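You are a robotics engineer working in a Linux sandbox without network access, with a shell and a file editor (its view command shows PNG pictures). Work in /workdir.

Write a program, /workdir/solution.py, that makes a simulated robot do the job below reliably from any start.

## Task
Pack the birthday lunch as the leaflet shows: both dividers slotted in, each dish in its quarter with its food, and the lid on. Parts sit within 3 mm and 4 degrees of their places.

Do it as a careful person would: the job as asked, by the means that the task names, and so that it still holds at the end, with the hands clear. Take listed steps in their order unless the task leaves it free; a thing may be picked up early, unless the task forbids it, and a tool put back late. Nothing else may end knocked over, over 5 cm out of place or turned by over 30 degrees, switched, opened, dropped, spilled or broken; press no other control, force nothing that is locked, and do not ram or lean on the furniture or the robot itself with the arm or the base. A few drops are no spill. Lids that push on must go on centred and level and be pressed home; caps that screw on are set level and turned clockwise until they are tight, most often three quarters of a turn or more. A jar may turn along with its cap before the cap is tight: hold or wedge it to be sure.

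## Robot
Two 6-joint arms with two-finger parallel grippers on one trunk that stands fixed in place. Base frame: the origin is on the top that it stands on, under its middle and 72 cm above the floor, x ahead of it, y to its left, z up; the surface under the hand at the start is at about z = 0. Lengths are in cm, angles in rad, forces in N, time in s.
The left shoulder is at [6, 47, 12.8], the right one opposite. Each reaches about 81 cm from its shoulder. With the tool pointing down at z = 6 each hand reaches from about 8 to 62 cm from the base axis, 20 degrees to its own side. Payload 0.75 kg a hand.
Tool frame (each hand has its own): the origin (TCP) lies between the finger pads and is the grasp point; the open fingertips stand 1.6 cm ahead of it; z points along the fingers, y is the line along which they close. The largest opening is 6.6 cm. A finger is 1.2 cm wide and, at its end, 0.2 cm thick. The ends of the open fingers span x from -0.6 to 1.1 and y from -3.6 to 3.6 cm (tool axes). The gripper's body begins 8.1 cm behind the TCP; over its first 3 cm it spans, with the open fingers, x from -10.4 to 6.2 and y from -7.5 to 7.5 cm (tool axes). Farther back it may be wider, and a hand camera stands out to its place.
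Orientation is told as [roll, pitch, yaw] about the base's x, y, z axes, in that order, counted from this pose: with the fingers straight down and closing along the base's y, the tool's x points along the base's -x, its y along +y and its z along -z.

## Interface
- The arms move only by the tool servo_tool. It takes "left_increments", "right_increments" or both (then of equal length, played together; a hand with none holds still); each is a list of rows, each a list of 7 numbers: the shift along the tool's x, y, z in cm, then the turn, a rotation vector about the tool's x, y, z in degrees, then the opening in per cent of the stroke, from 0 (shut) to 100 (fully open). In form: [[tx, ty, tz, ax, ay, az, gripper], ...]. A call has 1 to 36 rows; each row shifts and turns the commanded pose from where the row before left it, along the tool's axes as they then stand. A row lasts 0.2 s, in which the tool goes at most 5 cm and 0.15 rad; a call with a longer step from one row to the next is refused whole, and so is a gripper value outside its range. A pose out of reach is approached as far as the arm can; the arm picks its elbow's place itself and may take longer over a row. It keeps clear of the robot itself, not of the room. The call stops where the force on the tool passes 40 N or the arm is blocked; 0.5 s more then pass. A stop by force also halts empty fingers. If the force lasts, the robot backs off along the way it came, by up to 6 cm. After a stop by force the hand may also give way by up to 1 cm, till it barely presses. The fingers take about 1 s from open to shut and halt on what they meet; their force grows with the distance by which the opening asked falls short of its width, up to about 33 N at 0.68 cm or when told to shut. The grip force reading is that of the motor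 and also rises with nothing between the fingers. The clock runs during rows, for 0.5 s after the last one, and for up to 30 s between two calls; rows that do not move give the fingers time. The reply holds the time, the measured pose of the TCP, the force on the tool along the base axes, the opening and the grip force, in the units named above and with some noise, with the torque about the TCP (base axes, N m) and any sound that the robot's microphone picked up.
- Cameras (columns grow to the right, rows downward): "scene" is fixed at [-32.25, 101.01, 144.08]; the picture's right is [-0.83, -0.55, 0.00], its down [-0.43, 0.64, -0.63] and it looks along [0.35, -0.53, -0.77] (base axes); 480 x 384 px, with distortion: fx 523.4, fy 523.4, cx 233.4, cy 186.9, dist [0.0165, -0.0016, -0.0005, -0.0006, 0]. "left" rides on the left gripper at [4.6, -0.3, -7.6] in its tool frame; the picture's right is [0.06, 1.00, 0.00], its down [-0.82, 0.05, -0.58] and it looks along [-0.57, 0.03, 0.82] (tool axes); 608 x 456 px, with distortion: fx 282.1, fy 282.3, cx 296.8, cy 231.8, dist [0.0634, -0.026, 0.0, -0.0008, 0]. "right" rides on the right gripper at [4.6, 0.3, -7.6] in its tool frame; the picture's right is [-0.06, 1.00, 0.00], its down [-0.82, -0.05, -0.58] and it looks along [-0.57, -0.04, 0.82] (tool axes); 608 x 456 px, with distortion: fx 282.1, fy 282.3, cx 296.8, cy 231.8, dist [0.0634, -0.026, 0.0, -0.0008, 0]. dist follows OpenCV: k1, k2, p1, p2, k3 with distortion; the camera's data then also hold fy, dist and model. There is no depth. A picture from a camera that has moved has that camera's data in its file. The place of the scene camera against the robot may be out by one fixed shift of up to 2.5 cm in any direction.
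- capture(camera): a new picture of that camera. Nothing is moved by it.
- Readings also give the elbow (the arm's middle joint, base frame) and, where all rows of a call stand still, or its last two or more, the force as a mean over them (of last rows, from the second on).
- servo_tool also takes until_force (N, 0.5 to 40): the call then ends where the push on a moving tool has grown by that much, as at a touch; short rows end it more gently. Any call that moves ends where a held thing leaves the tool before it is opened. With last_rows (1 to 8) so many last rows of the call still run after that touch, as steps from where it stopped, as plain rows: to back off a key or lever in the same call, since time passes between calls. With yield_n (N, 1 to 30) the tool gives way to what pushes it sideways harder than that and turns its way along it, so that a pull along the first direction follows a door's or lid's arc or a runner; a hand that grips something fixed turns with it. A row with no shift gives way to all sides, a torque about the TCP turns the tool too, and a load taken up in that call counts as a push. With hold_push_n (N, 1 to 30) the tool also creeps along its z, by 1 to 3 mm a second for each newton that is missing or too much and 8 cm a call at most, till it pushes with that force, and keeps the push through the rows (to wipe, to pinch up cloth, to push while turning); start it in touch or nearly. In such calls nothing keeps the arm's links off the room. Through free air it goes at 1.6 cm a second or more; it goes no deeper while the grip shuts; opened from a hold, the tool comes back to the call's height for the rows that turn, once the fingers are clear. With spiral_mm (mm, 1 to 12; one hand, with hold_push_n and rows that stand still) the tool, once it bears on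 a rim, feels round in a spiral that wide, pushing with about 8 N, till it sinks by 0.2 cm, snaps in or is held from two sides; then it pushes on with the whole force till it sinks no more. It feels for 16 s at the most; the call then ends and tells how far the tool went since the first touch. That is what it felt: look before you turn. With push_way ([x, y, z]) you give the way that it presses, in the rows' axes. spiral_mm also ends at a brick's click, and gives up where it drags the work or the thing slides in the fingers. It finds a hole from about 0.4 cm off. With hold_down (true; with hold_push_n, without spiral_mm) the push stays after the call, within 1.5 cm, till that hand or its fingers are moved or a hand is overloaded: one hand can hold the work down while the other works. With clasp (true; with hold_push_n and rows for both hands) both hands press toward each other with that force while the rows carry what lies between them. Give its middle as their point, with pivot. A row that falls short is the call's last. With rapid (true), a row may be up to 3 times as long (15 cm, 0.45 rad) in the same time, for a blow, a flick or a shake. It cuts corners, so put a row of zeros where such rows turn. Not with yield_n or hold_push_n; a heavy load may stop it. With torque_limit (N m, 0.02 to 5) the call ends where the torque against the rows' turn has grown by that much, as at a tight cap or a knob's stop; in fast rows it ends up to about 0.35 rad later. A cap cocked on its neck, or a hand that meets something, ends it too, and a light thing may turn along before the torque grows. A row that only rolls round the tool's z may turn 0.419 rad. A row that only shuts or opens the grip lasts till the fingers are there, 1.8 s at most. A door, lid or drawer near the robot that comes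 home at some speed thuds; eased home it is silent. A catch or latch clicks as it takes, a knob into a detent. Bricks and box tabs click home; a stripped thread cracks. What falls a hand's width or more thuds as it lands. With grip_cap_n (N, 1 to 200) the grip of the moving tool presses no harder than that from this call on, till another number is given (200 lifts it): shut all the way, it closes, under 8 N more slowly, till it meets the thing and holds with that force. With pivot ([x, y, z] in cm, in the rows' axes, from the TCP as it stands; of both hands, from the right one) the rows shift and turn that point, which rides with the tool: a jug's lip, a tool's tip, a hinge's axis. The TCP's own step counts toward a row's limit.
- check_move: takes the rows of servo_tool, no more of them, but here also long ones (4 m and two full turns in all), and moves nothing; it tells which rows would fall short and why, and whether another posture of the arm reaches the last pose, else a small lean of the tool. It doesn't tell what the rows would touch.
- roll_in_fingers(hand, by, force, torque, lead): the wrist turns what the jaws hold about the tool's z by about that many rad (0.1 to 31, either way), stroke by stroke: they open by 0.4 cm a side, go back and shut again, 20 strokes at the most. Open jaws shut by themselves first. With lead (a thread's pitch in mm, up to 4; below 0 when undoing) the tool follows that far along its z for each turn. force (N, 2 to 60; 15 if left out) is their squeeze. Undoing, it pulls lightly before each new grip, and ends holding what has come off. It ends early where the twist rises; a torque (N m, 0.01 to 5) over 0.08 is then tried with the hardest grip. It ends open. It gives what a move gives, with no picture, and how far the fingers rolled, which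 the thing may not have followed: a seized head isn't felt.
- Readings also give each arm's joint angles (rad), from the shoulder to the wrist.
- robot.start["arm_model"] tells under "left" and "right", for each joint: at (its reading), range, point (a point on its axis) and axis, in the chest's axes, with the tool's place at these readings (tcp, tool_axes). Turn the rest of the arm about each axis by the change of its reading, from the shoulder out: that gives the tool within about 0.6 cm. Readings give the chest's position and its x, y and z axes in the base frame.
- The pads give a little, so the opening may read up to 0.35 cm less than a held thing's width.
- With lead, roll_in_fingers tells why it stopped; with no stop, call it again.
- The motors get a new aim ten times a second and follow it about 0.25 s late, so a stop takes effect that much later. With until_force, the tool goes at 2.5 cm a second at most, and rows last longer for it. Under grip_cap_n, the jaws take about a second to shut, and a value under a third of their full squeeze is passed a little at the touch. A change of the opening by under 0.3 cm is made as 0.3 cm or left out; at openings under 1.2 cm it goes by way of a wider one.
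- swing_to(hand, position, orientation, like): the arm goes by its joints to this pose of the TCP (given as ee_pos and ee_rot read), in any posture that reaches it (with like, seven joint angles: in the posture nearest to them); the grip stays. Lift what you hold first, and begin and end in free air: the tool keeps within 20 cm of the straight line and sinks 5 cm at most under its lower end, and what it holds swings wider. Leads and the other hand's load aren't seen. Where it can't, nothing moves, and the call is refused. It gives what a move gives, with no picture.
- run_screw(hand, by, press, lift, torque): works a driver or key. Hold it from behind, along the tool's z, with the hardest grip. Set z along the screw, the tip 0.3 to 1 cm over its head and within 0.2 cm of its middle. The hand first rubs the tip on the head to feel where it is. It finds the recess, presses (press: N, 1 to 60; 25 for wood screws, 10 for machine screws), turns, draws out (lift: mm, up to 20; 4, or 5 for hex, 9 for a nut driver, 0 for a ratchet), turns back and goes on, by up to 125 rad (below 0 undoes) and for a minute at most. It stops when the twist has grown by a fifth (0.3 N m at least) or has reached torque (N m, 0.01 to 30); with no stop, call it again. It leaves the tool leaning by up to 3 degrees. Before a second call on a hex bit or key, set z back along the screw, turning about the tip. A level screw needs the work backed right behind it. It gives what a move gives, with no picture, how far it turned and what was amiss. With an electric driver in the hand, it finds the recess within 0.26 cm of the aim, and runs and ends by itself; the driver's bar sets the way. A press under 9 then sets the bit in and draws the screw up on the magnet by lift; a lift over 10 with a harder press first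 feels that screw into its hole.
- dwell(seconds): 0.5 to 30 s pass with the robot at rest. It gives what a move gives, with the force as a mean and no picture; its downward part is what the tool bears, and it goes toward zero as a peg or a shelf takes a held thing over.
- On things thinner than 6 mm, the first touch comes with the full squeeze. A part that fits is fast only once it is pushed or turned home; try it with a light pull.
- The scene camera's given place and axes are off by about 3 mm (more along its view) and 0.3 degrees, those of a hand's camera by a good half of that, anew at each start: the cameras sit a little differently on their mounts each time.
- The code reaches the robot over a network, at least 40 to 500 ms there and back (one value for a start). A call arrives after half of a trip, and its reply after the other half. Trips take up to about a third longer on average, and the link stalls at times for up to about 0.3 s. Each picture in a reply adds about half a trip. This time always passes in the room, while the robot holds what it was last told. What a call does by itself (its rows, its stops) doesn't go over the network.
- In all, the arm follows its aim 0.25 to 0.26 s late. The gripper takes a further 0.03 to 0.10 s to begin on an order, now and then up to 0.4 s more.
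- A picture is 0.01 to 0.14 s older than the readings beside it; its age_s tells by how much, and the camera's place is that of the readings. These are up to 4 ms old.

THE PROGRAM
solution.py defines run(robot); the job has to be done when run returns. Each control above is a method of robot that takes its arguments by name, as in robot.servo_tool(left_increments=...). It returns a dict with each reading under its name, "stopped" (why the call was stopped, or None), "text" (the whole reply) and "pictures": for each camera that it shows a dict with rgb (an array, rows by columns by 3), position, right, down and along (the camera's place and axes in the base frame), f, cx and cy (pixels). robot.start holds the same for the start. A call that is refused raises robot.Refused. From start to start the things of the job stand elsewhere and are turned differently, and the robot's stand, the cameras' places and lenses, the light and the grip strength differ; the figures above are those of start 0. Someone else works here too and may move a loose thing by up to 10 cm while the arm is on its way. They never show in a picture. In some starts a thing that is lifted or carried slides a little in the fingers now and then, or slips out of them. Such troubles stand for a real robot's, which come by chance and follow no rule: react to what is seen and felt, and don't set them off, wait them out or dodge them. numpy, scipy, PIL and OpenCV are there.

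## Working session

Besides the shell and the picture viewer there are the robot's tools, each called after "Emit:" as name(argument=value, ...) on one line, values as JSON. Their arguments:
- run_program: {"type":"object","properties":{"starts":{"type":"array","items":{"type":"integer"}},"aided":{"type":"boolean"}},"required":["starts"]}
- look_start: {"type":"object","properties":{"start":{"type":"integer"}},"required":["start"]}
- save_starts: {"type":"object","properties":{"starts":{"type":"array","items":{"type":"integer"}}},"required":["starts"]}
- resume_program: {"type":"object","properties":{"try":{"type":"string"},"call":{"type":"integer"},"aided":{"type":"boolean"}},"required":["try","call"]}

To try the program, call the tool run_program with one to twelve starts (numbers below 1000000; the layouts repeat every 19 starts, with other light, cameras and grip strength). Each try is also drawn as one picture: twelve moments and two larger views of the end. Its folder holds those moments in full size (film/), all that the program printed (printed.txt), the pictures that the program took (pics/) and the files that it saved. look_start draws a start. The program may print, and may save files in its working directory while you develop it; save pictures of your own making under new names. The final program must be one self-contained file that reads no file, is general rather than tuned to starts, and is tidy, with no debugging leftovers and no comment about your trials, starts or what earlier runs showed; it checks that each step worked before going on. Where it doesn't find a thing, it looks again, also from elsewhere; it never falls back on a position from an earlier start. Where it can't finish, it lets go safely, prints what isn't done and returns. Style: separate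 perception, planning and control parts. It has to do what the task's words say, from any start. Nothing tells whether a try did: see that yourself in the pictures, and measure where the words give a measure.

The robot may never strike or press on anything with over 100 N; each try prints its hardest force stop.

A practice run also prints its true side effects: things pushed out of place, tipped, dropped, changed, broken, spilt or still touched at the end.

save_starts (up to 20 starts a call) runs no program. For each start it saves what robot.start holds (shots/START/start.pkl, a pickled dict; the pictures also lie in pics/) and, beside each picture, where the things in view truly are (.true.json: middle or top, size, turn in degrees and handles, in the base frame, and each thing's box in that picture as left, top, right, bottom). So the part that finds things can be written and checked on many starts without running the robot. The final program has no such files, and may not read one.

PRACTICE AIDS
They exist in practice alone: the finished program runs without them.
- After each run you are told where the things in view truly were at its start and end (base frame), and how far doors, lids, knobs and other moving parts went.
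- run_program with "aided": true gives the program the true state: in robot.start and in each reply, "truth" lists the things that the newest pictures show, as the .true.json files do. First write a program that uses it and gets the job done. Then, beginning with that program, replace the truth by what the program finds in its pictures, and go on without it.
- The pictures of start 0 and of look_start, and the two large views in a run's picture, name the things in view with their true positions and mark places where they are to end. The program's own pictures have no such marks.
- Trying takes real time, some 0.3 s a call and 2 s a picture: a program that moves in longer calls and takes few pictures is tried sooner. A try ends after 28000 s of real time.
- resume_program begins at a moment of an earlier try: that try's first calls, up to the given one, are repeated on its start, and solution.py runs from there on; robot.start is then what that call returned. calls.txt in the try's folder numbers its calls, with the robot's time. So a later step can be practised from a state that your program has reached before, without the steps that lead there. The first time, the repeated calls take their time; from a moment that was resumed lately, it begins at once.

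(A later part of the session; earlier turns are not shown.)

```bash
cd /workdir && cat src/c_view.py src/d_calib.py src/e_fit.py
```

```text
# =====================================================================================
# Perception
# =====================================================================================

# One finger in the tool frame, with the jaws shut: its two convex pieces, and three
# straight edges by which the camera's mount is measured.
FINGERTIP = 1.6
PAD = np.array([0.33, 0, 1.15])
FINGER_PIECES = (
    np.array([[.85, 0, 1.65], [-.2, 0, 1.6], [.85, .32, 1.65], [2.1, .5, -4.1], [2.05, 2.6, -4.1],
              [-2.7, .7, -5.5], [-2.7, 2.8, -5.5]]),
    np.array([[2.1, .5, -4.1], [2.1, 2.75, -4.1], [2.7, .55, -4.7], [2.7, 2.75, -4.7], [2.9, .6, -5.4],
              [2.9, 2.8, -5.4], [2.1, .7, -6.2], [2.1, 2.8, -6.2], [-2.7, .7, -5.5], [-2.7, 2.8, -5.5]]))
FINGER_EDGES = (((-.359, .066, 1.0), (-1.771, .449, -3.0), 30),
                ((.946, .548, 1.0), (1.658, 1.905, -2.4), 30),
                ((.2, .004, 1.601), (.7, .02, 1.64), 6))


def on_finger(points, side, width):
    return (np.asarray(points) + (0, width / 2, 0)) * (1, side, 1)


class View:
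    """A hand camera's picture, with the arm's joints, tool pose and opening when it was taken."""

    def __init__(self, picture, hand, q, tool, mount, width):
        self.rgb = np.asarray(picture["rgb"], np.float32)
        self.focal = np.array([picture["f"], picture.get("fy", picture["f"])])
        self.centre = np.array([picture["cx"], picture["cy"]])
        self.dist = np.asarray(picture.get("dist", np.zeros(5)), float)
        self.hand, self.q, self.tool, self.width, self.painted = hand, q, tool, width, {}
        self.remount(mount)

    def remount(self, mount):
        """Sets the camera's pose in the tool frame."""
        self.mount = mount
        self.hidden = self.finger_mask()

    @property
    def camera(self):
        return self.tool @ self.mount

    @property
    def eye(self):
        return self.camera[:3, 3]

    def lens(self, points):
        """Pixels of points that are given in the camera's frame."""
        xy = points[..., :2] / np.maximum(points[..., 2:], 0.05)
        x, y = xy[..., 0], xy[..., 1]
        k1, k2, p1, p2, k3 = self.dist
        r2 = np.minimum(x * x + y * y, 2.2)
        gain = 1 + r2 * (k1 + r2 * (k2 + r2 * k3))
        bent = np.stack([x * gain + 2 * p1 * x * y + p2 * (r2 + 2 * x * x),
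                         y * gain + p1 * (r2 + 2 * y * y) + 2 * p2 * x * y], -1)
        return bent * self.focal + self.centre

    def project(self, points):
        return self.lens(apply(inverse(self.camera), points))

    def on_level(self, pixels, z):
        """Where the rays through the pixels meet the level z."""
        matrix = np.array([[self.focal[0], 0, self.centre[0]], [0, self.focal[1], self.centre[1]], [0, 0, 1]])
        xy = cv2.undistortPoints(np.asarray(pixels, float).reshape(-1, 1, 2), matrix, self.dist)[:, 0]
        rays = np.c_[xy, np.ones(len(xy))] @ self.camera[:3, :3].T
        return self.eye + rays * ((z - self.eye[2]) / np.minimum(rays[:, 2], -0.02))[:, None]

    def hide(self, points):
        """Leaves the hull of some points out of what is looked at."""
        self.hidden = self.hidden | cv2.dilate(self.hull_mask(points), np.ones((9, 9), np.uint8))

    def hull_mask(self, points):
        """The pixels that the convex hull of some points covers."""
        mask = np.zeros(self.rgb.shape[:2], np.uint8)
        pixels = np.clip(self.project(points), -2e4, 2e4)
        cv2.fillConvexPoly(mask, cv2.convexHull(np.round(pixels).astype(np.int32)), 1)
        return mask

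    def finger_mask(self):
        mask = np.zeros(self.rgb.shape[:2], np.uint8)
        for side, piece in itertools.product((1, -1), FINGER_PIECES):
            mask |= self.hull_mask(apply(self.tool, on_finger(piece, side, self.width)))
        return cv2.dilate(mask, np.ones((5, 5), np.uint8))

    def sample(self, image, pixels):
        if image.ndim == 3:
            return np.stack([self.sample(image[..., k], pixels) for k in range(3)], -1)
        return map_coordinates(image, [pixels[..., 1], pixels[..., 0]], order=1, mode="nearest")

    def paint(self, names):
        """For each pixel, how far (0 to 1) it shows one of these paints."""
        if names == LIT and names not in self.painted:
            shade = cv2.GaussianBlur(np.log(self.rgb[..., :2] + 12).sum(2), (0, 0), 0.7)
            self.painted[LIT] = np.clip(4 * cv2.morphologyEx(shade, cv2.MORPH_TOPHAT, np.ones((15, 15))), 0, 1)
        if names not in self.painted:
            hsv = cv2.cvtColor(cv2.GaussianBlur(self.rgb, (0, 0), 0.6) / 255, cv2.COLOR_RGB2HSV)
            hsv[..., 0] = (hsv[..., 0] + 70) % 360 - 70
            hsv[..., 2] /= np.percentile(hsv[..., 2][self.hidden == 0], 85)
            out = np.zeros(self.hidden.shape, np.float32)
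            for name in names:
                *ranges, softness = PAINTS[name]
                low, high = np.array(ranges, np.float32).T
                margin = np.minimum(hsv - low, high - hsv) / np.float32([7, softness, 0.16])
                out += np.clip(margin + 0.5, 0, 1).prod(2)
            self.painted[names] = np.minimum(out, 1)
        return self.painted[names]

    def sees(self, pixels, hidden=None):
        hidden = self.hidden if hidden is None else hidden
        return map_coordinates(hidden, [pixels[..., 1], pixels[..., 0]], order=0, cval=1) == 0


STEP_PX = 0.5


def search_lines(pixels, normals, reach):
    """Offsets along the normals, and the pixels that lie at them."""
    offsets = np.arange(-reach - 3, reach + 3.01, STEP_PX)
    return offsets, pixels[:, None] + offsets[None, :, None] * normals[:, None]


def slope(profiles):
    return gaussian_filter1d(profiles, 1.6, order=1, axis=1, mode="nearest") / STEP_PX


def best_peaks(offsets, strength, merit, seen):
    """On each line, the place and the merit of the best peak of strength."""
    peak = np.zeros(strength.shape, bool)
    peak[:, 4:-4] = ((strength[:, 1:-1] >= strength[:, :-2]) & (strength[:, 1:-1] > strength[:, 2:]))[:, 3:-3]
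    merit = np.where(peak & (maximum_filter1d((~seen).astype(np.uint8), 7, axis=1) == 0), merit, 0)
    rows, k = np.arange(len(merit)), np.clip(merit.argmax(1), 1, len(offsets) - 2)
    a, b, c = strength[rows, k - 1], strength[rows, k], strength[rows, k + 1]
    fine = np.clip(0.5 * (a - c) / np.minimum(a - 2 * b + c, -1e-9), -1, 1)
    return offsets[k] + STEP_PX * fine, merit[rows, k]


def image_normals(view, points, tangents, outward):
    """Pixels of edge points, and the picture's unit normals there that point outward."""
    pixels = view.project(points)
    along = view.project(points + 0.01 * tangents) - pixels
    normals = unit(np.c_[along[:, 1], -along[:, 0]])
    side = ((view.project(points + 0.01 * outward) - pixels) * normals).sum(1)
    return pixels, normals * np.where(side < 0, -1, 1)[:, None]


def edge_jacobian(view, points, normals, origin):
    """Shift of edge points along their normals (px) for a step of the body about origin."""
    pixels = view.project(points)
    by_shift = np.stack([((view.project(points + 1e-3 * axis) - pixels) * normals).sum(1) / 1e-3
                         for axis in np.eye(3)], 1)
    return np.hstack([by_shift, np.cross(points - origin, by_shift)])


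def robust(residuals, scale):
    return 1 / (1 + (residuals / scale) ** 2) ** 2


def measure_mount(views):
    """The camera's true pose in the tool frame, from the fingers' edges in some pictures."""
    given, step = views[0].mount, np.zeros(6)
    prior = np.diag([1 / 0.25 ** 2] * 3 + [1 / 0.002 ** 2] * 3)
    ends = [(np.linspace(a, b, n), np.tile(np.subtract(b, a), (n, 1))) for a, b, n in FINGER_EDGES]
    points, tangents = (np.vstack(part) for part in zip(*ends))
    for reach in (24, 14, 8, 4, 3, 3):
        found = []
        for view, side in itertools.product(views, (1, -1)):
            view.mount = inverse(nudged(pose(), step)) @ given
            world = apply(view.tool, on_finger(points, side, view.width))
            outward = world - apply(view.tool, on_finger([.3, .3, -1], side, view.width))
            along = (tangents * (1, side, 1)) @ view.tool[:3, :3].T
            pixels, normals = image_normals(view, world, along, outward)
            offsets, lines = search_lines(pixels, normals, reach)
            profiles = view.sample(view.rgb.mean(2), lines)
            rise = slope(profiles)
            dark_so_far = np.roll(np.maximum.accumulate(profiles, axis=1), 5, axis=1) < 100
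            inside = view.sees(lines, np.zeros_like(view.hidden))
            offset, merit = best_peaks(offsets, rise, rise * dark_so_far, inside)
            jacobian = edge_jacobian(view, world, normals, view.tool[:3, 3])
            jacobian = jacobian @ np.kron(np.eye(2), view.tool[:3, :3])
            found.append(np.c_[jacobian, offset][merit > 8])
        found = np.vstack(found)
        jacobian, offset, change = found[:, :6], found[:, 6], np.zeros(6)
        for scale in np.geomspace(reach, max(reach / 6, 0.7), 8):
            weights = robust(offset - jacobian @ change, scale)
            weighted = jacobian.T * weights
            change = np.linalg.solve(weighted @ jacobian + prior, weighted @ offset - prior @ step)
        step += change
    if weights.sum() < 40:
        raise Trouble("the fingers are not plain in the hand's pictures")
    return inverse(nudged(pose(), step)) @ given


def rim_points():
    """Points on the inner edge of the case's rim, their outward directions, and the axes of those."""
    for axis, side in itertools.product((0, 1), (1, -1)):
        outward, along = side * np.eye(3)[axis], np.eye(3)[1 - axis]
        for offset in np.arange(0.4 - CASE_INNER[1 - axis], CASE_INNER[1 - axis] - 0.39, 0.35):
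            yield CASE_INNER[axis] * outward + offset * along + CASE_HEIGHT * UP, outward, axis


RIM_POINTS, RIM_OUTWARD, RIM_AXES = (np.array(column) for column in zip(*rim_points()))


class Calibration:
    """A Kalman filter for the errors of both arms' readings, together with the case's pose.

    An arm's errors are: joint offsets, joint sag under its weight, a shift of its base, a
    step at its tool, and a remainder that holds only near its present posture.
    """

    SPREAD = np.r_[[0.02] * 3, [0.045] * 3, [0.002, 0.005, 0.005, 0.005], [0.1] * 3,
                   [0.12] * 3, [0.003] * 3, [0.04] * 3, [0.0022] * 3]
    SIZE = len(SPREAD)
    CASE = slice(2 * SIZE, 2 * SIZE + 3)

    def __init__(self, kinematics):
        self.kinematics = kinematics
        self.part = {hand: slice(i * self.SIZE, (i + 1) * self.SIZE) for i, hand in enumerate(kinematics)}
        self.state = np.zeros(2 * self.SIZE + 3)
        self.spread = np.diag(np.r_[self.SPREAD, self.SPREAD, 1, 1, 1] ** 2)

    @property
    def case(self):
        x, y, yaw = self.state[self.CASE]
        return flat_pose(x, y, 0, yaw)

    def tool(self, hand, q):
        """The true pose of a tool whose joints read q."""
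        arm, errors = self.kinematics[hand], self.state[self.part[hand]]
        sag = np.r_[0, errors[6:10], 0] * arm.weight_torques(q)
        tool = shifted(arm.forward(q + errors[:6] + sag), errors[10:13])
        return nudged(tool @ nudged(pose(), errors[13:19]), errors[19:25])

    def sensitivity(self, hand, q):
        """The tool's step for a change of the state."""
        arm = self.kinematics[hand]
        joints = arm.jacobian(q + self.state[self.part[hand]][:6])
        own_axes = np.kron(np.eye(2), self.tool(hand, q)[:3, :3])
        out = np.zeros((6, len(self.state)))
        out[:, self.part[hand]] = np.hstack(
            [joints, (joints * arm.weight_torques(q))[:, 1:5], np.eye(6)[:, :3], own_axes, np.eye(6)])
        return out

    def arm_moved(self, hand, joint_travel):
        local = np.arange(len(self.state))[self.part[hand]][-6:]
        keep = np.ones(len(self.state))
        keep[local] = 0.97 * np.exp(-joint_travel / 0.8)
        self.state *= keep
        self.spread *= np.outer(keep, keep)
        self.spread[local, local] += (1 - keep[local] ** 2) * self.SPREAD[-6:] ** 2

    def loosen_case(self, shift, spin, guess=None):
        """Allows for the case having moved."""
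        self.spread[self.CASE, self.CASE] += np.diag([shift, shift, spin]) ** 2
        if guess is not None:
            self.state[self.CASE] = guess[0, 3], guess[1, 3], yaw_of(guess)

    def rim_jacobian(self, view, points, normals):
        """The shift of points of the rim in a picture for a change of the state."""
        out = -edge_jacobian(view, points, normals, view.tool[:3, 3]) @ self.sensitivity(view.hand, view.q)
        out[:, self.CASE] = edge_jacobian(view, points, normals, self.case[:3, 3])[:, [0, 1, 5]]
        return out

    def fit_rim(self, view, directions):
        """Updates the filter from the case's rim in a picture. Tells whether the rim was there,
        and showed sides of at least so many directions."""
        start, prior = self.state.copy(), np.linalg.inv(self.spread)
        view.tool = self.tool(view.hand, view.q)
        points, normals, _, _, seen = rim_edges(view, self.case, 1)
        if seen.sum() < 20:
            return False
        jacobian = self.rim_jacobian(view, points[seen], normals[seen])
        doubt = np.sqrt(np.median(((jacobian @ self.spread) * jacobian).sum(1)))
        widest = np.clip(3 * doubt, 9, 50)
        for reach in (*np.geomspace(widest, 3, int(1.6 * np.log(widest))), 3):
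            points, normals, offset, found, seen = rim_edges(view, self.case, reach)
            jacobian, offset = self.rim_jacobian(view, points[found], normals[found]), offset[found]
            change, noise = np.zeros(len(start)), max(1.2, reach / 4)
            for scale in np.geomspace(reach, max(reach / 5, 0.9), 8):
                weighted = jacobian.T * robust(offset - jacobian @ change, scale) / noise ** 2
                information = weighted @ jacobian + prior
                change = np.linalg.solve(information, weighted @ offset - prior @ (self.state - start))
            self.state += change
            view.tool = self.tool(view.hand, view.q)
        self.spread = np.linalg.inv(information)
        good = np.bincount(RIM_AXES[found][np.abs(offset - jacobian @ change) < 1.0], minlength=2)
        due = np.bincount(RIM_AXES[seen], minlength=2)
        surprise = (self.state - start) @ prior @ (self.state - start)
        return (good.sum() > 0.5 * due.sum() and np.all(good > 0.3 * due - 4)
                and np.sum(good >= 12) >= directions and surprise < 45)

    def register(self, view, guesses):
        """Fits the rim where the case is thought to be, else near there, else at each of some
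        guesses. Tells whether that worked; if not, all stays as it was."""
        state, spread = self.state.copy(), self.spread.copy()
        options = itertools.chain([(1, 0.01, 0.0005), (2, 0.6, 0.04)], ((2, 1.5, 0.1, guess) for guess in guesses))
        for directions, *loosening in options:
            self.loosen_case(*loosening)
            if self.fit_rim(view, directions):
                return True
            self.state, self.spread = state.copy(), spread.copy()
            view.tool = self.tool(view.hand, view.q)
        return False


def rim_edges(view, case, reach):
    """Searches for the inner edge of the case's rim, where red meets black."""
    points, outward = apply(case, RIM_POINTS), RIM_OUTWARD @ case[:3, :3].T
    pixels, normals = image_normals(view, points, np.cross(UP, outward), outward)
    offsets, lines = search_lines(pixels, normals, reach)
    red, green = view.sample(view.rgb[..., 0], lines), view.sample(view.rgb[..., 1], lines)
    fall = -slope(red - green)
    purity = (red - green) / (red + 25)
    merit = (np.roll(purity, 5, axis=1) - np.roll(purity, -5, axis=1)) * (np.roll(purity, -5, axis=1) < 0.3)
    offset, merit = best_peaks(offsets, fall, merit * np.sqrt(np.maximum(fall, 0)), view.sees(lines))
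    seen = view.sees(pixels + 4 * normals) & view.sees(pixels - 4 * normals)
    return points, normals, offset, merit > 0.35, seen


def silhouette(view, place, pieces, spacing=3.0):
    """Points on the outline of some convex pieces, spacing px apart, with their pixels and normals."""
    def flat(points):
        return (points[:, :2] - view.eye[:2]) / np.maximum(view.eye[2] - points[:, 2:], 0.1)

    loops, found = [], []
    for piece in pieces:
        points = apply(place, piece)
        order = cv2.convexHull(flat(points).astype(np.float32), returnPoints=False)[:, 0]
        loops.append(points[np.r_[order, order[0]]])
    for loop in loops:
        marks = np.r_[0, np.cumsum(length(np.diff(flat(loop), axis=0)))]
        count = int(np.clip(marks[-1] * view.focal[0] / spacing, 8, 500))
        along = np.interp((np.arange(count) + 0.5) / count * marks[-1], marks, np.arange(len(marks)))
        index = np.minimum(along.astype(int), len(loop) - 2)
        tangents = np.diff(loop, axis=0)[index]
        points = loop[index] + (along - index)[:, None] * tangents
        free = np.ones(count, bool)
        for other in (flat(other) for other in loops if other is not loop):
            inward = unit(np.diff(other, axis=0))[:, ::-1] * (-1, 1)
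            free &= (flat(points) @ inward.T - (other[:-1] * inward).sum(1)).min(1) < 1e-3
        found.append(np.hstack([points, unit(tangents), points - loop[:-1].mean(0)])[free])
    points, tangents, outward = np.hsplit(np.vstack(found), 3)
    return points, *image_normals(view, points, tangents, outward)


def patch_edges(view, place, patch, reach, blocked):
    """Searches for a patch's outline. For each of its points in view: the point, its normal, how
    far off the edge was found, how far that is trusted, and the paint just inside and outside.
    Last, for all its points, whether they are in view."""
    points, pixels, normals = silhouette(view, place, patch.pieces)
    seen = view.sees(pixels + 3 * normals) & view.sees(pixels - 3 * normals)
    if patch.on_top:
        seen &= unit(view.eye - points) @ place[:3, 2] > 0.3
    if blocked and seen.any():
        seen[seen] = ~blocked(points[seen], view.eye)
    points, pixels, normals = points[seen], pixels[seen], normals[seen]
    offsets, lines = search_lines(pixels, normals, reach)
    strength = length(slope(view.sample(view.rgb, lines)))
    paint = view.sample(view.paint(patch.paints), lines)
    inside, outside = (uniform_filter1d(paint, 5, axis=1, mode="nearest")[:, np.clip(
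        np.arange(len(offsets)) + shift, 0, len(offsets) - 1)] for shift in (-5, 5))
    contrast = np.maximum(inside - outside, 0) + (0.12 if reach < 4 else 0)
    merit = contrast * np.sqrt(strength) * (strength > 2.5) / (1 + (offsets / (reach + 1)) ** 2)
    offset, merit = best_peaks(offsets, strength, merit, view.sees(lines))
    middle = len(offsets) // 2
    return points, normals, offset, np.clip(merit - 0.15, 0, 1), inside[:, middle], outside[:, middle], seen


@dataclass
class Sighting:
    place: np.ndarray
    score: float      # 0 to 1: how well edges and paints bear the place out
    seen: float       # the share of the outline that was in view


def evenly(normals):
    """Weights by which each side of an outline counts about the same, be it long or short."""
    facing = (normals @ normals.T > 0.87).sum(1)
    return 16 / (facing + 6)


# Further unknowns of a fit: how far two pictures disagree (x, y), and how much blur widens an outline (px).
NUISANCES = (0.04, 0.04, 0.4)


def fit(kind, views, guess, spread, reaches=(8, 5, 3, 2, 2), blocked=None, frame=None):
    """The pose near a guess that fits the pictures best. The spread tells how far the guess may be
    off: three shifts and three turns in a frame, by default the base's axes at the thing's middle."""
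    frame = pose(apply(guess, kind.middle)) if frame is None else frame
    axes = block_diag(frame[:3, :3], frame[:3, :3], np.eye(3))
    prior = axes @ np.diag(np.r_[spread, NUISANCES] ** -2) @ axes.T
    in_frame, state = inverse(frame) @ guess, np.zeros(9)
    sides = 2 * np.arange(len(views)) - len(views) + 1
    for reach in reaches:
        moved, found = nudged(frame, state[:6]), []
        for (view, side), patch in itertools.product(zip(views, sides), kind.patches):
            if patch.paints or reach < 4:
                place = shifted(moved @ in_frame, side * np.r_[state[6:8], 0])
                points, normals, *edges = patch_edges(view, place, patch, reach, blocked)
                rows = edge_jacobian(view, points, normals, moved[:3, 3])
                rows = np.c_[rows, side * rows[:, :2], np.ones(len(rows))]
                found.append((rows, evenly(normals), np.full(len(rows), bool(patch.paints)), *edges))
        jacobian, weights, painted, offset, trust, inside, outside, seen = map(np.concatenate, zip(*found))
        if np.count_nonzero(trust) < 12:
            return Sighting(guess, 0.0, seen.mean())
        change, offset, noise = np.zeros(9), offset - state[8], max(1.2, reach / 2.5)
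        for scale in np.geomspace(reach + 1, max(reach / 3, 1.2), 5):
            weighted = jacobian.T * trust * weights * robust(offset - jacobian @ change, scale) / noise ** 2
            change = np.linalg.solve(weighted @ jacobian + prior, weighted @ offset - prior @ state)
        state += change
    edges = np.average((trust > 0) * robust(offset - jacobian @ change, 2.0), weights=weights)
    paints = (inside - 0.5 * outside) @ (weights * painted) / max(weights @ painted, 1e-9)
    return Sighting(nudged(frame, state[:6]) @ in_frame, edges * np.sqrt(max(paints, 0)), seen.mean())


def facing_by_marks(kind, views, place):
    """Of a pose and the same turned end for end, the one at which the lines on the top show."""
    shades = [view.rgb[..., 1:].mean(2) for view in views]
    ridges = [cv2.GaussianBlur(shade, (0, 0), 0.8) - cv2.GaussianBlur(shade, (0, 0), 2.5) for shade in shades]

    def evidence(option):
        total = 0.0
        for view, ridge in zip(views, ridges):
            nearby = [view.project(apply(option, kind.marks + (x, y, 0)))
                      for x, y in itertools.product((-0.06, 0, 0.06), repeat=2)]
            total += max(np.mean(kind.mark_shade * np.clip(view.sample(ridge, pixels), -8, 8) * view.sees(pixels))
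                         for pixels in nearby)
        return total

    return max((place, place @ flat_pose(0, 0, 0, np.pi)), key=evidence)


CELL = 0.35


def spot(kind, view, level, count=3, ignore=None):
    """Likely upright poses of a kind of thing on the given level, by its paints: (score, pose)."""
    xs = np.arange(2.0, 58.0, CELL)
    ys = view.eye[1] + np.arange(-42.0, 42.0, CELL)
    grid = np.stack([*np.meshgrid(xs, ys), np.zeros((len(ys), len(xs)))], -1)
    yaws = np.arange(0, kind.period - 1e-6, 9 * DEG if kind.solids[0].half[0] > 6 else 18 * DEG) if kind.period else [0]
    patches = [patch for patch in kind.patches if patch.paints]
    scores = np.zeros((len(yaws), len(ys), len(xs)), np.float32)
    for patch in patches:
        heights = np.vstack(patch.pieces)[:, 2]
        points = grid + (level + 0.75 * heights.max() + 0.25 * heights.min()) * UP
        pixels = view.project(points)
        seen = view.sees(pixels) & ~(ignore(points) if ignore else np.False_)
        evidence = ((view.sample(view.paint(patch.paints), pixels) - 0.35) * seen).astype(np.float32)
        for k, yaw in enumerate(yaws):
            scores[k] += cv2.filter2D(evidence, -1, stencil(patch, yaw), borderType=cv2.BORDER_CONSTANT) / len(patches)
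    best, found = scores.max(0), []
    for _ in range(count):
        row, column = np.unravel_index(best.argmax(), best.shape)
        place = flat_pose(xs[column], ys[row], level, yaws[scores[:, row, column].argmax()])
        found.append((float(best[row, column]), place))
        best[length(grid[..., :2] - place[:2, 3]) < 2.4] = -1
    return found


def stencil(patch, yaw):
    """Weights that add up the evidence on a patch's plan, less that on a band round it."""
    half = int(length(np.vstack(patch.pieces)[:, :2]).max() / CELL) + 5
    plan = np.zeros((2 * half + 1, 2 * half + 1), np.uint8)
    for piece in patch.pieces:
        cells = apply(flat_pose(0, 0, 0, yaw), piece)[:, :2] / CELL + half
        cv2.fillConvexPoly(plan, cv2.convexHull(np.round(16 * cells).astype(np.int32)), 1, shift=4)
    distance = cv2.distanceTransform(1 - plan, cv2.DIST_L2, 3)
    band = (distance > 1) & (distance < 4.5)
    return (plan / plan.sum() - band / band.sum()).astype(np.float32)
```

```bash
cd /workdir && ls runs | tail -20; ls runs/023_start5; sed -n '/^6[89][0-9] /,$p' runs/023_start5/events.txt | cut -c1-200 | head -130
```

```text
020_start19
020_start24
021_start1
021_start19
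021_start2
021_start3
022_start10
022_start11
022_start4
022_start5
022_start6
022_start7
022_start8
022_start9
023_start10
023_start11
023_start12
023_start13
023_start5
023_start9
calls.txt
events.txt
film
film.png
log.pkl
pics
printed.txt
solution.py
texts.txt
680   leads r [  1 -15   1   1  -7   0] [  2 -17   5   2  -4   5]
684 locate pumpkin r 0.69/0.92 (32.96 -11.28 1.00 y0.2 t0.1) true(32.5 -11.3 1.0 y90.0 t0)
684   home True [0.13 0.   0.21 0.05] (5.63 4.68 1.00 y90.2 t0.1)
688 locate pink dish r 0.96/0.88 (23.54 0.16 0.61 y-1.4 t0.0) true(23.1 0.1 0.6 y174.0 t0)
688   home True [0.03 0.01 0.   0.02] (-5.83 -4.74 0.61 y88.6 t0.0)
692 locate white dish r 0.96/0.87 (32.95 -11.30 0.61 y-1.8 t0.0) true(32.5 -11.3 0.6 y-178.0 t0)
692   home True [0.17 0.01 0.   0.01] (5.66 4.66 0.61 y88.1 t0.0)
696 locate green dish r 0.90/0.77 (24.05 -11.03 0.62 y89.4 t0.0) true(23.6 -11.0 0.6 y89.0 t0)
696   home False [0.64 0.02 0.59 0.03] (5.40 -4.23 0.62 y179.4 t0.0)
698   confirm 0.96/0.74 [-0.01  0.04  0.02 -0.04]
704   confirm 0.88/0.57 [ 0.01 -0.    0.02  0.22]
711 !! green dish: the fingers closed on 0.0 cm instead of the green dish
717 locate green dish r 0.91/0.77 (24.30 -10.86 0.62 y90.7 t0.0) true(23.9 -10.9 0.6 y91.0 t0)
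717   home False [0.66 0.02 0.01 0.03] (5.30 -4.31 0.62 y-180.0 t0.0)
720   confirm 0.98/0.76 [-0.02  0.04  0.02 -0.02]
728   confirm 0.90/0.57 [ 0.02 -0.    0.02  0.11]
735   took r goal cost 13.5 pitch 4 w 0.22
736   inhand firm [ 0.33 -0.14  0.49  9.73  0.24 -0.61] true(24.8 -11.3 6.1 y90.0 t10) (25.42 -11.57 6.65 y90.1 t9.8)
739   inhand firm [ 0.07 -0.02  0.02  0.18 -0.01  0.37] true(26.0 -13.4 6.7 y90.0 t10) (26.63 -13.74 7.34 y89.5 t9.8)
745   inhand SLID [-0.32  0.03  0.14 -1.94 -0.56  0.21] true(23.8 -11.1 0.8 y90.0 t10) (24.35 -11.18 1.33 y89.9 t7.4)
745   rim False (28.57 -5.50 0.00 y-89.3 t0.0)
753   steady True 7 [-0.04 -0.   -0.05  0.34  0.21 -0.31]
755   leads r [ -7 -12  -9   1  -2  -1] [ 5  3 -3 -2  1  1]
759 locate green dish r 0.92/0.81 (23.89 -11.35 0.62 y90.4 t0.0) true(23.5 -11.3 0.6 y90.0 t0)
759   home True [0.04 0.02 0.28 0.05] (5.80 -4.76 0.62 y179.7 t0.0)
764 locate blue dish r 0.78/0.86 (33.25 0.51 0.60 y90.5 t0.1) true(32.8 0.6 0.6 y-89.0 t0)
764   home True [0.16 0.   0.21 0.05] (-5.98 4.76 0.60 y179.8 t0.1)
770 locate omelette r 0.77/0.96 (24.05 -13.24 1.00 y-94.7 t0.1) true(23.6 -13.2 1.0 y-94.0 t0)
770   home False [0.18 0.   5.36 0.06] (7.67 -4.62 1.00 y-5.4 t0.1)
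772   confirm 0.86/1.00 [-0.03 -0.    0.   -0.04]
776   confirm 0.85/0.95 [ 0.02 -0.01  0.    0.03]
779   took r goal cost 1.2 pitch 0 w 2.63
780   inhand firm [ 0.11 -0.03  0.   -0.    0.04 -0.51] true(23.7 -13.2 7.2 y-95.0 t0) (24.03 -13.13 7.28 y-94.3 t0.2)
782   inhand firm [-0.    0.01  0.02 -0.    0.07 -0.02] true(19.2 -5.2 10.2 y-90.0 t0) (19.62 -5.17 10.19 y-89.2 t0.3)
785   inhand firm [-0.01  0.    0.01  0.01  0.08 -0.04] true(23.4 -13.3 3.2 y-90.0 t0) (23.78 -13.30 3.21 y-89.3 t0.2)
786   steady True 0 [ 0.01  0.02 -0.01  0.23 -0.06  0.17]
788   leads r [ -1 -13  -7  -1   1   1] [  0 -12  -5  -1   1   0]
792 locate omelette r 0.78/0.94 (23.88 -13.33 1.00 y-90.3 t0.1) true(23.4 -13.3 1.0 y-90.0 t0)
792   home True [0.07 0.   0.99 0.06] (7.77 -4.79 1.00 y-1.0 t0.1)
796 locate omelette r 0.82/0.92 (23.35 -9.30 1.00 y-92.8 t0.0) true(22.9 -9.3 1.0 y-92.0 t0)
796   home False [0.54 0.   3.51 0.04] (3.73 -5.27 1.00 y-3.5 t0.0)
798   confirm 0.91/1.00 [-0.    0.   -0.    0.55]
803   confirm 0.94/1.00 [-0.02 -0.01  0.01 -0.12]
806   took r goal cost 2.8 pitch 0 w 2.7
807   inhand firm [ 0.13 -0.01  0.01 -0.    0.09 -0.17] true(23.0 -9.7 7.1 y-93.0 t0) (23.38 -9.62 7.11 y-92.5 t0.2)
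809   inhand firm [0.   0.01 0.01 0.02 0.08 0.09] true(19.4 -5.4 10.1 y-89.0 t0) (19.76 -5.35 10.10 y-89.3 t0.2)
812   inhand firm [-0.01 -0.    0.    0.02  0.08 -0.19] true(23.2 -9.3 3.2 y-89.0 t0) (23.62 -9.33 3.23 y-89.2 t0.3)
814   steady True 1 [-0.01 -0.   -0.07  0.06 -0.01 -0.29]
816   leads r [  0 -11  -9  -2   5   0] [  1 -10  -9  -2   2   3]
820 locate omelette r 0.87/0.94 (23.78 -9.36 1.00 y-89.7 t0.0) true(23.3 -9.3 1.0 y-90.0 t0)
820   home True [0.1  0.   0.48 0.03] (3.79 -4.84 1.00 y-0.5 t0.0)
824 locate salmon r 0.78/0.92 (33.35 0.49 1.00 y-89.0 t0.0) true(32.9 0.5 1.0 y-88.0 t0)
824   home True [0.12 0.   0.29 0.04] (-5.95 4.85 1.00 y0.3 t0.0)
828 locate rice r 0.88/0.94 (23.90 0.24 1.00 y54.4 t0.0) true(23.4 0.2 1.0 y126.0 t0)
828   home True [0.13 0.   0.36 0.03] (-5.82 -4.60 1.00 y143.6 t0.0)
832 locate pumpkin r 0.77/0.93 (33.34 -11.09 1.00 y1.3 t0.0) true(32.9 -11.0 1.0 y91.0 t0)
832   home True [0.1  0.   0.62 0.02] (5.64 4.70 1.00 y90.6 t0.0)
836 locate pink dish r 0.95/0.86 (23.76 0.21 0.61 y0.1 t0.0) true(23.3 0.2 0.6 y175.0 t0)
836   home True [0.04 0.01 0.   0.01] (-5.78 -4.74 0.61 y89.4 t0.0)
841 locate white dish r 0.96/0.86 (33.32 -11.11 0.61 y-1.6 t0.1) true(32.9 -11.1 0.6 y-178.0 t0)
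841   home True [0.16 0.01 0.   0.06] (5.67 4.68 0.61 y87.7 t0.1)
845 locate green dish r 0.91/0.88 (23.86 -11.36 0.62 y90.6 t0.0) true(23.4 -11.3 0.6 y91.0 t0)
845   home True [0.06 0.02 0.17 0.03] (5.80 -4.78 0.62 y179.8 t0.0)
849 locate blue dish r 0.81/0.85 (33.24 0.56 0.62 y90.6 t0.0) true(32.8 0.6 0.6 y-89.0 t0)
849   home True [0.2  0.02 0.15 0.02] (-6.02 4.77 0.62 y179.8 t0.0)
853 locate omelette r 0.74/0.95 (23.85 -13.35 1.00 y-90.0 t0.1) true(23.4 -13.3 1.0 y-89.0 t0)
853   home True [0.08 0.   0.74 0.06] (7.77 -4.82 1.00 y-0.7 t0.1)
857 locate omelette r 0.87/0.94 (23.78 -9.36 1.00 y-89.7 t0.0) true(23.3 -9.3 1.0 y-90.0 t0)
857   home True [0.09 0.   0.51 0.02] (3.79 -4.83 1.00 y-0.5 t0.0)
861 locate salmon r 0.79/0.93 (33.33 0.48 1.01 y-89.1 t0.0) true(32.9 0.5 1.0 y-88.0 t0)
861   home True [0.1  0.01 0.13 0.01] (-5.94 4.84 1.01 y0.1 t0.0)
865 locate rice r 0.89/0.94 (23.89 0.23 1.00 y54.4 t0.0) true(23.4 0.2 1.0 y126.0 t0)
865   home True [0.13 0.   0.32 0.02] (-5.82 -4.60 1.00 y143.7 t0.0)
869 locate pumpkin r 0.75/0.94 (33.34 -11.09 1.00 y1.3 t0.0) true(32.9 -11.0 1.0 y91.0 t0)
869   home True [0.11 0.   0.51 0.01] (5.63 4.70 1.00 y90.5 t0.0)
874 locate lid r 0.71/0.69 (30.96 -43.52 0.01 y-0.5 t0.1) true(30.5 -43.5 0.0 y0.0 t0)
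880   confirm 0.76/0.52 [-0.04 -0.06  0.04  0.27]
884   confirm 0.74/0.44 [-0.04 -0.01  0.04 -0.01]
887   took r goal cost 0.0 pitch 0 w 1.55
888   inhand firm [0. 0. 0. 0. 0. 0.] true(30.4 -43.7 6.9 y0.0 t0) (30.89 -43.75 7.10 y-0.6 t0.3)
890   inhand firm [0. 0. 0. 0. 0. 0.] true(28.0 -5.4 6.3 y91.0 t1) (28.49 -5.40 7.03 y90.8 t0.4)
892   steady True 1 [ 0.04  0.01 -0.06  0.07 -0.13 -0.13]
894 !! lid: the lid did not go all the way down
897   inhand firm [0. 0. 0. 0. 0. 0.] true(28.2 -5.6 7.9 y91.0 t1) (28.61 -5.61 8.50 y90.8 t0.4)
904   steady False 5 [-0.22 -0.12  0.06 -0.24  0.63  0.36]
908   leads r [  1  -1  -6   0 -20  -3] [ 1 20  2 -1 -5  4]
914 locate lid r 0.69/0.71 (30.82 -43.53 0.02 y-0.3 t0.1) true(30.4 -43.5 0.0 y0.0 t0)
920   confirm 0.75/0.52 [-0.03 -0.06  0.04  0.17]
925   confirm 0.75/0.43 [-0.02 -0.01  0.01  0.03]
928 !! lid: the right arm stopped: stopped in row 5 (right hand): the held thing left the tool; the commanded pose is now the measured one
929 !! The lid slipped out of the fingers.
932 locate lid r 0.79/0.62 (30.74 -43.52 0.00 y-0.5 t0.1) true(30.2 -43.5 0.0 y0.0 t0)
936 locate lid r 0.72/0.68 (30.70 -43.54 0.02 y-0.6 t0.1) true(30.2 -43.5 0.0 y0.0 t0)
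942   confirm 0.84/0.51 [ 0.08 -0.07  0.05  0.24]
946   confirm 0.75/0.46 [-0.12  0.02  0.05  0.01]
949   took r goal cost 0.8 pitch 12 w 1.55
950   inhand firm [0. 0. 0. 0. 0. 0.] true(30.1 -43.4 6.9 y0.0 t0) (30.57 -43.51 7.16 y-0.5 t0.5)
952   inhand SLID [ 0.1  -0.01  0.44 -0.04 -0.16 -0.03] true(27.9 -5.2 6.4 y91.0 t0) (28.31 -5.19 6.62 y91.0 t0.3)
952 !! lid: the lid has slid in the fingers
955   inhand firm [0. 0. 0. 0. 0. 0.] true(27.9 -5.3 6.8 y92.0 t1) (28.35 -5.29 7.08 y91.6 t0.6)
962   leads r [-4 -9 -5  2 -2 -4] [ -1 -12  -6   1  -8  -3]
966 locate lid r 0.68/0.71 (30.68 -43.50 0.02 y-0.9 t0.1) true(30.2 -43.5 0.0 y-1.0 t0)
972   confirm 0.72/0.52 [-0.01 -0.03  0.03  0.12]
980   confirm 0.75/0.43 [-0.05 -0.05 -0.    0.05]
983   took r goal cost 0.7 pitch 6 w 1.55
984   inhand firm [0. 0. 0. 0. 0. 0.] true(30.1 -43.4 7.0 y-1.0 t0) (30.50 -43.45 7.10 y-0.9 t0.1)
986   inhand firm [0. 0. 0. 0. 0. 0.] true(28.1 -5.5 6.6 y91.0 t1) (28.48 -5.52 6.90 y90.7 t0.5)
988   steady True 1 [ 0.06  0.04 -0.12 -0.23  0.19  0.07]
990   pressed (28.62 -5.57 4.92 y90.8 t0.3) [-1.  -2.  -1.9] stopped in row 3 (right hand): the force on the tool changed by as much as was asked; the commanded pose now lies on the row's line, as far
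993   leads r [ -1 -12  -7   0   2  -2] [ -1 -11  -5   0   0   1]
997 seated lid r 0.78/0.72 (28.51 -5.42 5.05 y90.8 t0.2) true(28.1 -5.5 4.9 y91.0 t0)
997   home True [0.1  0.15 0.02 0.16] (-0.08 -0.05 5.05 y180.0 t0.2)
```

```bash
cd /workdir && awk '$1>=600 && $1<=865' runs/023_start11/events.txt | grep -v "locate \(pink\|white\|green\|blue\|omel\|salm\|rice\)" | cut -c1-170 | head -90
```

```text
602   home True [0.07 0.   0.02 0.03] (-5.73 -4.80 1.00 y-72.0 t0.0)
606 locate pumpkin l 0.68/1.00 (32.03 46.63 0.03 y-11.7 t0.0) true(32.0 46.5 0.8 y-102.0 t0)
608   confirm 0.62/1.00 [-0.08 -0.24  0.02 -0.36]
614   confirm 0.53/1.00 [ 0.02 -0.07  0.03  0.05]
618   took l goal cost 2.0 pitch 6 w 2.98
619   inhand firm [ 0.09 -0.07 -0.09 -0.01 -0.09 -0.3 ] true(32.1 46.4 7.8 y-102.0 t0) (31.97 46.24 7.22 y-11.3 t0.3)
621   inhand firm [ 0.2  -0.02 -0.06  0.03  0.35 -0.  ] true(32.3 0.3 10.7 y179.0 t1) (32.43 0.56 10.26 y-90.5 t0.4)
627   inhand SLID [ 0.21  0.08 -0.61  0.01  0.59  0.22] true(32.0 -1.6 3.4 y179.0 t1) (32.38 -1.36 3.57 y-91.2 t0.7)
643   steady False 15 [ 0.12 -0.09  0.18 -0.27  0.04  0.13]
651   leads l [ -6  -6 -14  -4  10  -1] [ -1  10 -11  -4  10  12]
655 locate pumpkin l 0.75/1.00 (32.05 -0.17 1.00 y-4.2 t0.0) true(31.8 -0.3 1.0 y175.0 t0)
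655   home False [1.26 0.   3.42 0.03] (4.67 4.25 1.00 y86.6 t0.0)
660 locate pumpkin r 0.79/0.92 (32.09 -0.23 1.00 y-4.4 t0.0) true(31.8 -0.3 1.0 y175.0 t0)
662   confirm 0.80/1.00 [-0.01  0.01  0.   -0.18]
666   confirm 0.77/1.00 [-0.03  0.06  0.01 -0.07]
672 !! pumpkin: the fingers closed on 3.78 cm instead of the pumpkin
677 locate pumpkin r 0.74/0.90 (31.98 -0.58 1.00 y-7.6 t0.0) true(31.7 -0.7 1.0 y172.0 t0)
677   home False [0.95 0.   6.88 0.01] (5.09 4.19 1.00 y83.1 t0.0)
679   confirm 0.78/1.00 [-0.01 -0.02 -0.   -0.55]
683   confirm 0.78/1.00 [-0.03  0.03  0.    0.15]
686 !! pumpkin: the fingers closed on 3.78 cm instead of the pumpkin
691 locate pumpkin r 0.79/0.90 (32.01 -0.73 1.00 y-8.7 t0.0) true(31.7 -0.9 1.0 y171.0 t0)
691   home False [0.82 0.   7.92 0.03] (5.24 4.21 1.00 y82.1 t0.0)
693   confirm 0.79/1.00 [-0.02  0.04 -0.    0.33]
700   confirm 0.76/1.00 [-0.02 -0.    0.   -0.02]
704 !! pumpkin: the fingers closed on 3.78 cm instead of the pumpkin
710 locate pumpkin r 0.76/0.96 (32.02 -1.08 1.00 y-9.4 t0.1) true(31.7 -1.2 1.0 y170.0 t0)
710   home False [0.63 0.   8.66 0.08] (5.60 4.22 1.00 y81.3 t0.1)
712   confirm 0.80/1.00 [-0.02  0.02 -0.    0.1 ]
717   confirm 0.77/1.00 [-0.   -0.01  0.    0.11]
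724   took r goal cost 5.0 pitch 6 w 2.98
725   inhand firm [-0.44 -0.   -0.03 -0.09  0.06  0.82] true(32.3 -1.3 7.4 y168.0 t0) (32.63 -1.19 7.53 y-10.4 t0.9)
727   inhand firm [ 0.    0.    0.01 -0.05  0.09  0.39] true(32.8 -1.6 10.2 y177.0 t0) (33.16 -1.48 10.26 y-1.7 t0.1)
731   inhand firm [-0.01 -0.01  0.01  0.01  0.12  0.46] true(32.4 -1.8 2.0 y178.0 t2) (32.61 -1.65 2.12 y-1.2 t1.5)
740   steady True 8 [ 0.    0.06 -0.11  0.34 -0.09  0.17]
742   leads r [ -5 -11  -4   2  -2   0] [ 1 -5 -2  1 -2  1]
746 locate pumpkin r 0.76/0.96 (32.70 -1.18 1.00 y1.5 t0.1) true(32.4 -1.3 1.0 y-179.0 t0)
746   home False [0.14 0.   2.24 0.07] (5.68 4.92 1.00 y92.2 t0.1)
748   confirm 0.73/1.00 [ 0.03  0.03 -0.   -0.25]
755   confirm 0.68/0.95 [-0.04 -0.01  0.    0.08]
758   took r goal cost 3.2 pitch 0 w 2.94
759   inhand firm [-0.07 -0.01 -0.02  0.02  0.19 -0.05] true(32.4 -1.4 7.3 y-178.0 t0) (32.75 -1.22 7.27 y1.7 t0.4)
761   inhand firm [ 0.01  0.01 -0.   -0.02  0.22  0.06] true(32.3 -1.3 10.4 y-91.0 t0) (32.72 -1.17 10.44 y89.4 t0.4)
765   inhand firm [ 0.   -0.01 -0.01  0.03  0.19 -0.12] true(32.6 -1.6 2.5 y-91.0 t1) (32.84 -1.44 2.59 y89.4 t0.4)
770   steady True 4 [ 0.06 -0.02  0.03 -0.23 -0.05 -0.24]
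772   leads r [-2 -9 -6  2 -3  0] [  1 -11  -2   0  -1   4]
776 locate pumpkin r 0.74/0.94 (32.83 -1.22 1.00 y0.4 t0.1) true(32.5 -1.4 1.0 y-90.0 t0)
776   home True [0.22 0.   1.14 0.06] (5.73 5.03 1.00 y91.1 t0.1)
780   home True [0.11 0.01 0.   0.01] (-5.74 -4.79 0.61 y91.3 t0.0)
784   home True [0.05 0.   0.   0.07] (5.82 4.67 0.60 y90.6 t0.1)
788   home True [0.1  0.02 0.04 0.06] (5.89 -4.79 0.62 y-180.0 t0.1)
792   home True [0.21 0.02 0.04 0.12] (-5.66 4.87 0.62 y180.0 t0.1)
796   home True [0.03 0.   0.06 0.06] (7.87 -4.77 1.00 y-0.1 t0.1)
800   home True [0.09 0.   0.45 0.02] (3.95 -4.74 1.00 y0.4 t0.0)
805   home True [0.12 0.   0.78 0.01] (-5.65 4.86 1.00 y0.8 t0.0)
809   home True [0.09 0.01 0.01 0.05] (-5.69 -4.78 1.01 y144.0 t0.1)
813 locate pumpkin r 0.77/0.99 (32.86 -1.22 1.00 y0.3 t0.1) true(32.5 -1.4 1.0 y-90.0 t0)
813   home False [0.35 0.   1.07 0.08] (5.73 5.04 1.00 y91.1 t0.1)
815   confirm 0.80/1.00 [-0.01  0.01  0.   -0.3 ]
819   confirm 0.76/1.00 [-0.03  0.    0.    0.05]
822   took r goal cost 3.8 pitch 6 w 3.01
823   inhand firm [-0.12 -0.02 -0.02 -0.1   0.09  0.95] true(32.6 -1.2 7.2 y-94.0 t0) (32.97 -1.06 7.20 y-1.6 t0.6)
825   inhand firm [ 0.01 -0.    0.   -0.06  0.13  0.56] true(30.3 -1.5 10.2 y-93.0 t0) (30.73 -1.36 10.22 y-1.5 t0.2)
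828   inhand firm [-0.01 -0.    0.01  0.02  0.01  0.25] true(32.3 -1.4 3.2 y-93.0 t1) (32.60 -1.22 3.20 y-1.0 t0.2)
829   steady True 0 [ 0.03 -0.01 -0.06  0.11  0.02 -0.22]
831   leads r [  3 -10  -5   4   0  -1] [ -1 -14  -4  -1   0   3]
835 locate pumpkin r 0.72/0.96 (32.75 -1.47 1.00 y-3.6 t0.0) true(32.4 -1.6 1.0 y-94.0 t0)
835   home False [0.3  0.   2.87 0.02] (5.98 4.95 1.00 y87.1 t0.0)
837   confirm 0.73/1.00 [0.03 0.   0.   0.07]
843   confirm 0.70/1.00 [ 0.    0.01  0.   -0.  ]
846   took r goal cost 4.2 pitch 0 w 2.98
847   inhand firm [ 0.04 -0.   -0.02  0.05  0.1  -0.05] true(32.4 -1.6 7.2 y-94.0 t0) (32.77 -1.46 7.25 y-3.4 t0.4)
849   inhand firm [-0.    0.   -0.01 -0.02  0.26  0.01] true(23.9 2.6 10.0 y-91.0 t0) (24.28 2.74 10.16 y-0.8 t0.4)
854   inhand firm [-0.   -0.01 -0.01  0.04  0.11 -0.22] true(32.3 -1.3 3.3 y-91.0 t1) (32.55 -1.15 3.33 y-0.5 t0.3)
855   steady True 0 [ 0.05  0.03 -0.02  0.17  0.06  0.18]
857   leads r [  3 -14  -2   4   0   0] [  1 -14  -4  -1  -4   3]
861 locate pumpkin r 0.75/0.96 (32.57 -1.28 1.00 y-0.4 t0.1) true(32.3 -1.4 1.0 y-91.0 t0)
861   home True [0.08 0.   0.31 0.07] (5.78 4.76 1.00 y90.3 t0.1)
865   home True [0.1  0.01 0.   0.01] (-5.74 -4.78 0.61 y90.8 t0.0)
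```

```bash
cd /workdir && awk '$1>=490 && $1<=670' runs/023_start12/events.txt | cut -c1-170 | head -70
```

```text
492 locate rice l 0.75/0.94 (23.24 0.86 1.01 y53.6 t0.0) true(23.3 0.8 1.0 y54.0 t0)
492   home True [0.15 0.01 0.31 0.04] (-5.97 -4.73 1.01 y143.7 t0.0)
495 locate pumpkin l None
498 locate pumpkin r None
501 locate pumpkin l None
504 locate pumpkin r None
507 locate pumpkin l 0.67/1.00 (32.54 40.06 0.60 y47.5 t20.8) true(32.6 40.6 -0.2 y48.0 t20)
511 locate pumpkin l 0.63/1.00 (32.62 40.12 0.59 y47.9 t20.2) true(32.6 40.6 -0.2 y48.0 t20)
513   confirm 0.76/1.00 [ 0.05 -0.01 -0.   -0.33]
517   confirm 0.78/1.00 [-0.01 -0.01  0.01  0.27]
520   took l goal cost 5.6 pitch 25 w 2.95
521   inhand firm [-0.05 -0.01  0.01  0.   -0.   -0.09] true(32.7 40.6 7.1 y48.0 t21) (32.62 40.09 7.93 y47.6 t20.1)
523   inhand firm [ 0.01 -0.02 -0.04  0.01 -0.12 -0.32] true(32.9 -11.0 5.1 y-90.0 t3) (32.84 -10.99 5.38 y-90.2 t1.5)
530   inhand firm [-0.    0.01  0.01  0.02 -0.04 -0.2 ] true(32.9 -11.1 3.3 y-90.0 t1) (32.84 -11.13 3.50 y-90.0 t0.6)
546   steady False 15 [ 0.01  0.11 -0.16  0.27  0.15 -0.15]
551   leads l [ -4  -5  -3   8   0 -10] [ -1   8   1   6 -10 -13]
557   rim False (27.97 -5.12 0.00 y-90.1 t0.0)
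557 locate pumpkin l None
557 !! pumpkin: the pumpkin is not where it was seen
564 locate pumpkin l 0.68/0.81 (33.72 -11.68 1.00 y-92.5 t0.0) true(33.7 -11.7 1.0 y-93.0 t0)
564   home True [0.09 0.   0.58 0.03] (5.67 4.69 1.00 y-0.6 t0.0)
568 locate pink dish l 0.92/0.84 (24.46 0.19 0.61 y-90.5 t0.0) true(24.5 0.1 0.6 y161.0 t0)
568   home True [0.23 0.01 0.   0.05] (-5.88 -4.94 0.61 y1.5 t0.0)
573 locate white dish l 0.79/0.85 (33.70 -11.40 0.62 y-76.3 t0.1) true(33.7 -11.4 0.6 y177.0 t0)
573   home False [0.45 0.02 0.   0.08] (5.37 4.68 0.62 y15.7 t0.1)
579 locate white dish r 0.96/0.85 (33.68 -11.39 0.61 y-76.9 t0.0) true(33.7 -11.4 0.6 y177.0 t0)
581   confirm 0.94/1.00 [ 0.05  0.    0.01 -0.24]
586   confirm 0.85/1.00 [0.02 0.02 0.02 0.01]
589   took r goal cost 0.0 pitch 0 w 5.8
590   inhand firm [ 0.04 -0.   -0.05 -0.06 -0.05 -0.  ] true(33.8 -11.2 7.0 y177.0 t0) (33.82 -11.14 7.15 y-77.1 t0.3)
592   inhand firm [ 0.01 -0.   -0.02 -0.01 -0.    0.01] true(27.7 -5.9 7.0 y163.0 t1) (27.69 -5.88 7.15 y-91.8 t0.4)
597   inhand firm [ 0.    0.   -0.01  0.01 -0.02  0.02] true(33.7 -11.9 2.4 y162.0 t0) (33.73 -11.88 2.55 y-92.3 t0.1)
606   steady True 8 [ 0.   -0.03  0.05 -0.34  0.2   0.05]
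608   leads r [ -1 -12  -3   4  -7   0] [ -1 -11  -1   2  -3   1]
612 locate white dish r 0.95/0.88 (33.76 -11.95 0.61 y-91.9 t0.0) true(33.8 -12.0 0.6 y163.0 t0)
612   home True [0.11 0.01 0.   0.03] (5.93 4.74 0.61 y0.1 t0.0)
616 locate green dish r 0.78/0.92 (24.23 -11.54 0.59 y88.6 t0.1) true(24.3 -11.6 0.6 y-91.0 t0)
616   home True [0.09 0.01 0.62 0.06] (5.86 -4.80 0.59 y-179.4 t0.1)
620 locate blue dish r 0.69/0.92 (34.12 -0.23 0.60 y87.2 t0.1) true(34.1 -0.4 0.6 y87.0 t0)
620   home True [0.04 0.   0.8  0.05] (-5.81 4.68 0.60 y179.2 t0.1)
624 locate omelette r 0.74/0.93 (24.21 -13.54 1.00 y-92.5 t0.1) true(24.2 -13.6 1.0 y-92.0 t0)
624   home True [0.01 0.   0.53 0.07] (7.84 -4.77 1.00 y-0.5 t0.1)
628 locate omelette r 0.85/0.94 (24.38 -9.48 1.00 y-92.6 t0.1) true(24.4 -9.5 1.0 y-93.0 t0)
628   home True [0.07 0.   0.61 0.06] (3.77 -4.74 1.00 y-0.6 t0.1)
632 locate salmon r 0.90/0.91 (34.07 -0.30 1.01 y-91.5 t0.0) true(34.1 -0.3 1.0 y-91.0 t0)
632   home True [0.11 0.01 0.55 0.02] (-5.74 4.63 1.01 y0.5 t0.0)
636 locate rice r 0.84/0.92 (24.59 0.31 1.01 y51.9 t0.0) true(24.6 0.2 1.0 y52.0 t0)
636   home True [0.16 0.01 0.06 0.01] (-6.00 -4.86 1.01 y143.9 t0.0)
640 locate pumpkin r 0.68/0.95 (33.69 -12.23 1.00 y-17.6 t0.0) true(33.7 -12.3 1.0 y-107.0 t0)
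640   home False [ 0.33  0.   15.56  0.03] (6.20 4.67 1.00 y74.4 t0.0)
642   confirm 0.65/1.00 [0.01 0.01 0.   1.13]
646   confirm 0.57/1.00 [0.01 0.02 0.   0.16]
649   took r goal cost 2.3 pitch 6 w 2.97
650   inhand firm [-0.06 -0.01  0.04 -0.02  0.01  0.07] true(33.8 -12.3 7.3 y-107.0 t0) (33.78 -12.13 7.30 y-16.5 t0.5)
652   inhand firm [ 0.19  0.01  0.05 -0.01 -0.09 -0.08] true(31.6 -17.9 9.6 y88.0 t2) (31.60 -17.81 9.90 y178.1 t0.5)
655   inhand firm [-0.01  0.02  0.03 -0.02 -0.07  0.09] true(33.7 -11.9 3.0 y88.0 t2) (33.68 -11.89 3.20 y178.0 t0.4)
658   steady True 2 [-0.02  0.03  0.06 -0.07 -0.54  0.15]
660   leads r [-2 -9 -7  5 -2 -6] [ -2 -10  -6  -2  -2  -4]
664 locate pumpkin r 0.62/0.93 (33.66 -11.89 1.00 y-1.6 t0.1) true(33.7 -12.0 1.0 y88.0 t0)
664   home True [0.09 0.   0.44 0.07] (5.89 4.63 1.00 y90.4 t0.1)
668 locate pink dish r 0.92/0.84 (24.50 0.19 0.61 y-2.0 t0.0) true(24.5 0.1 0.6 y161.0 t0)
668   home True [0.23 0.01 0.   0.03] (-5.87 -4.95 0.61 y90.0 t0.0)
```

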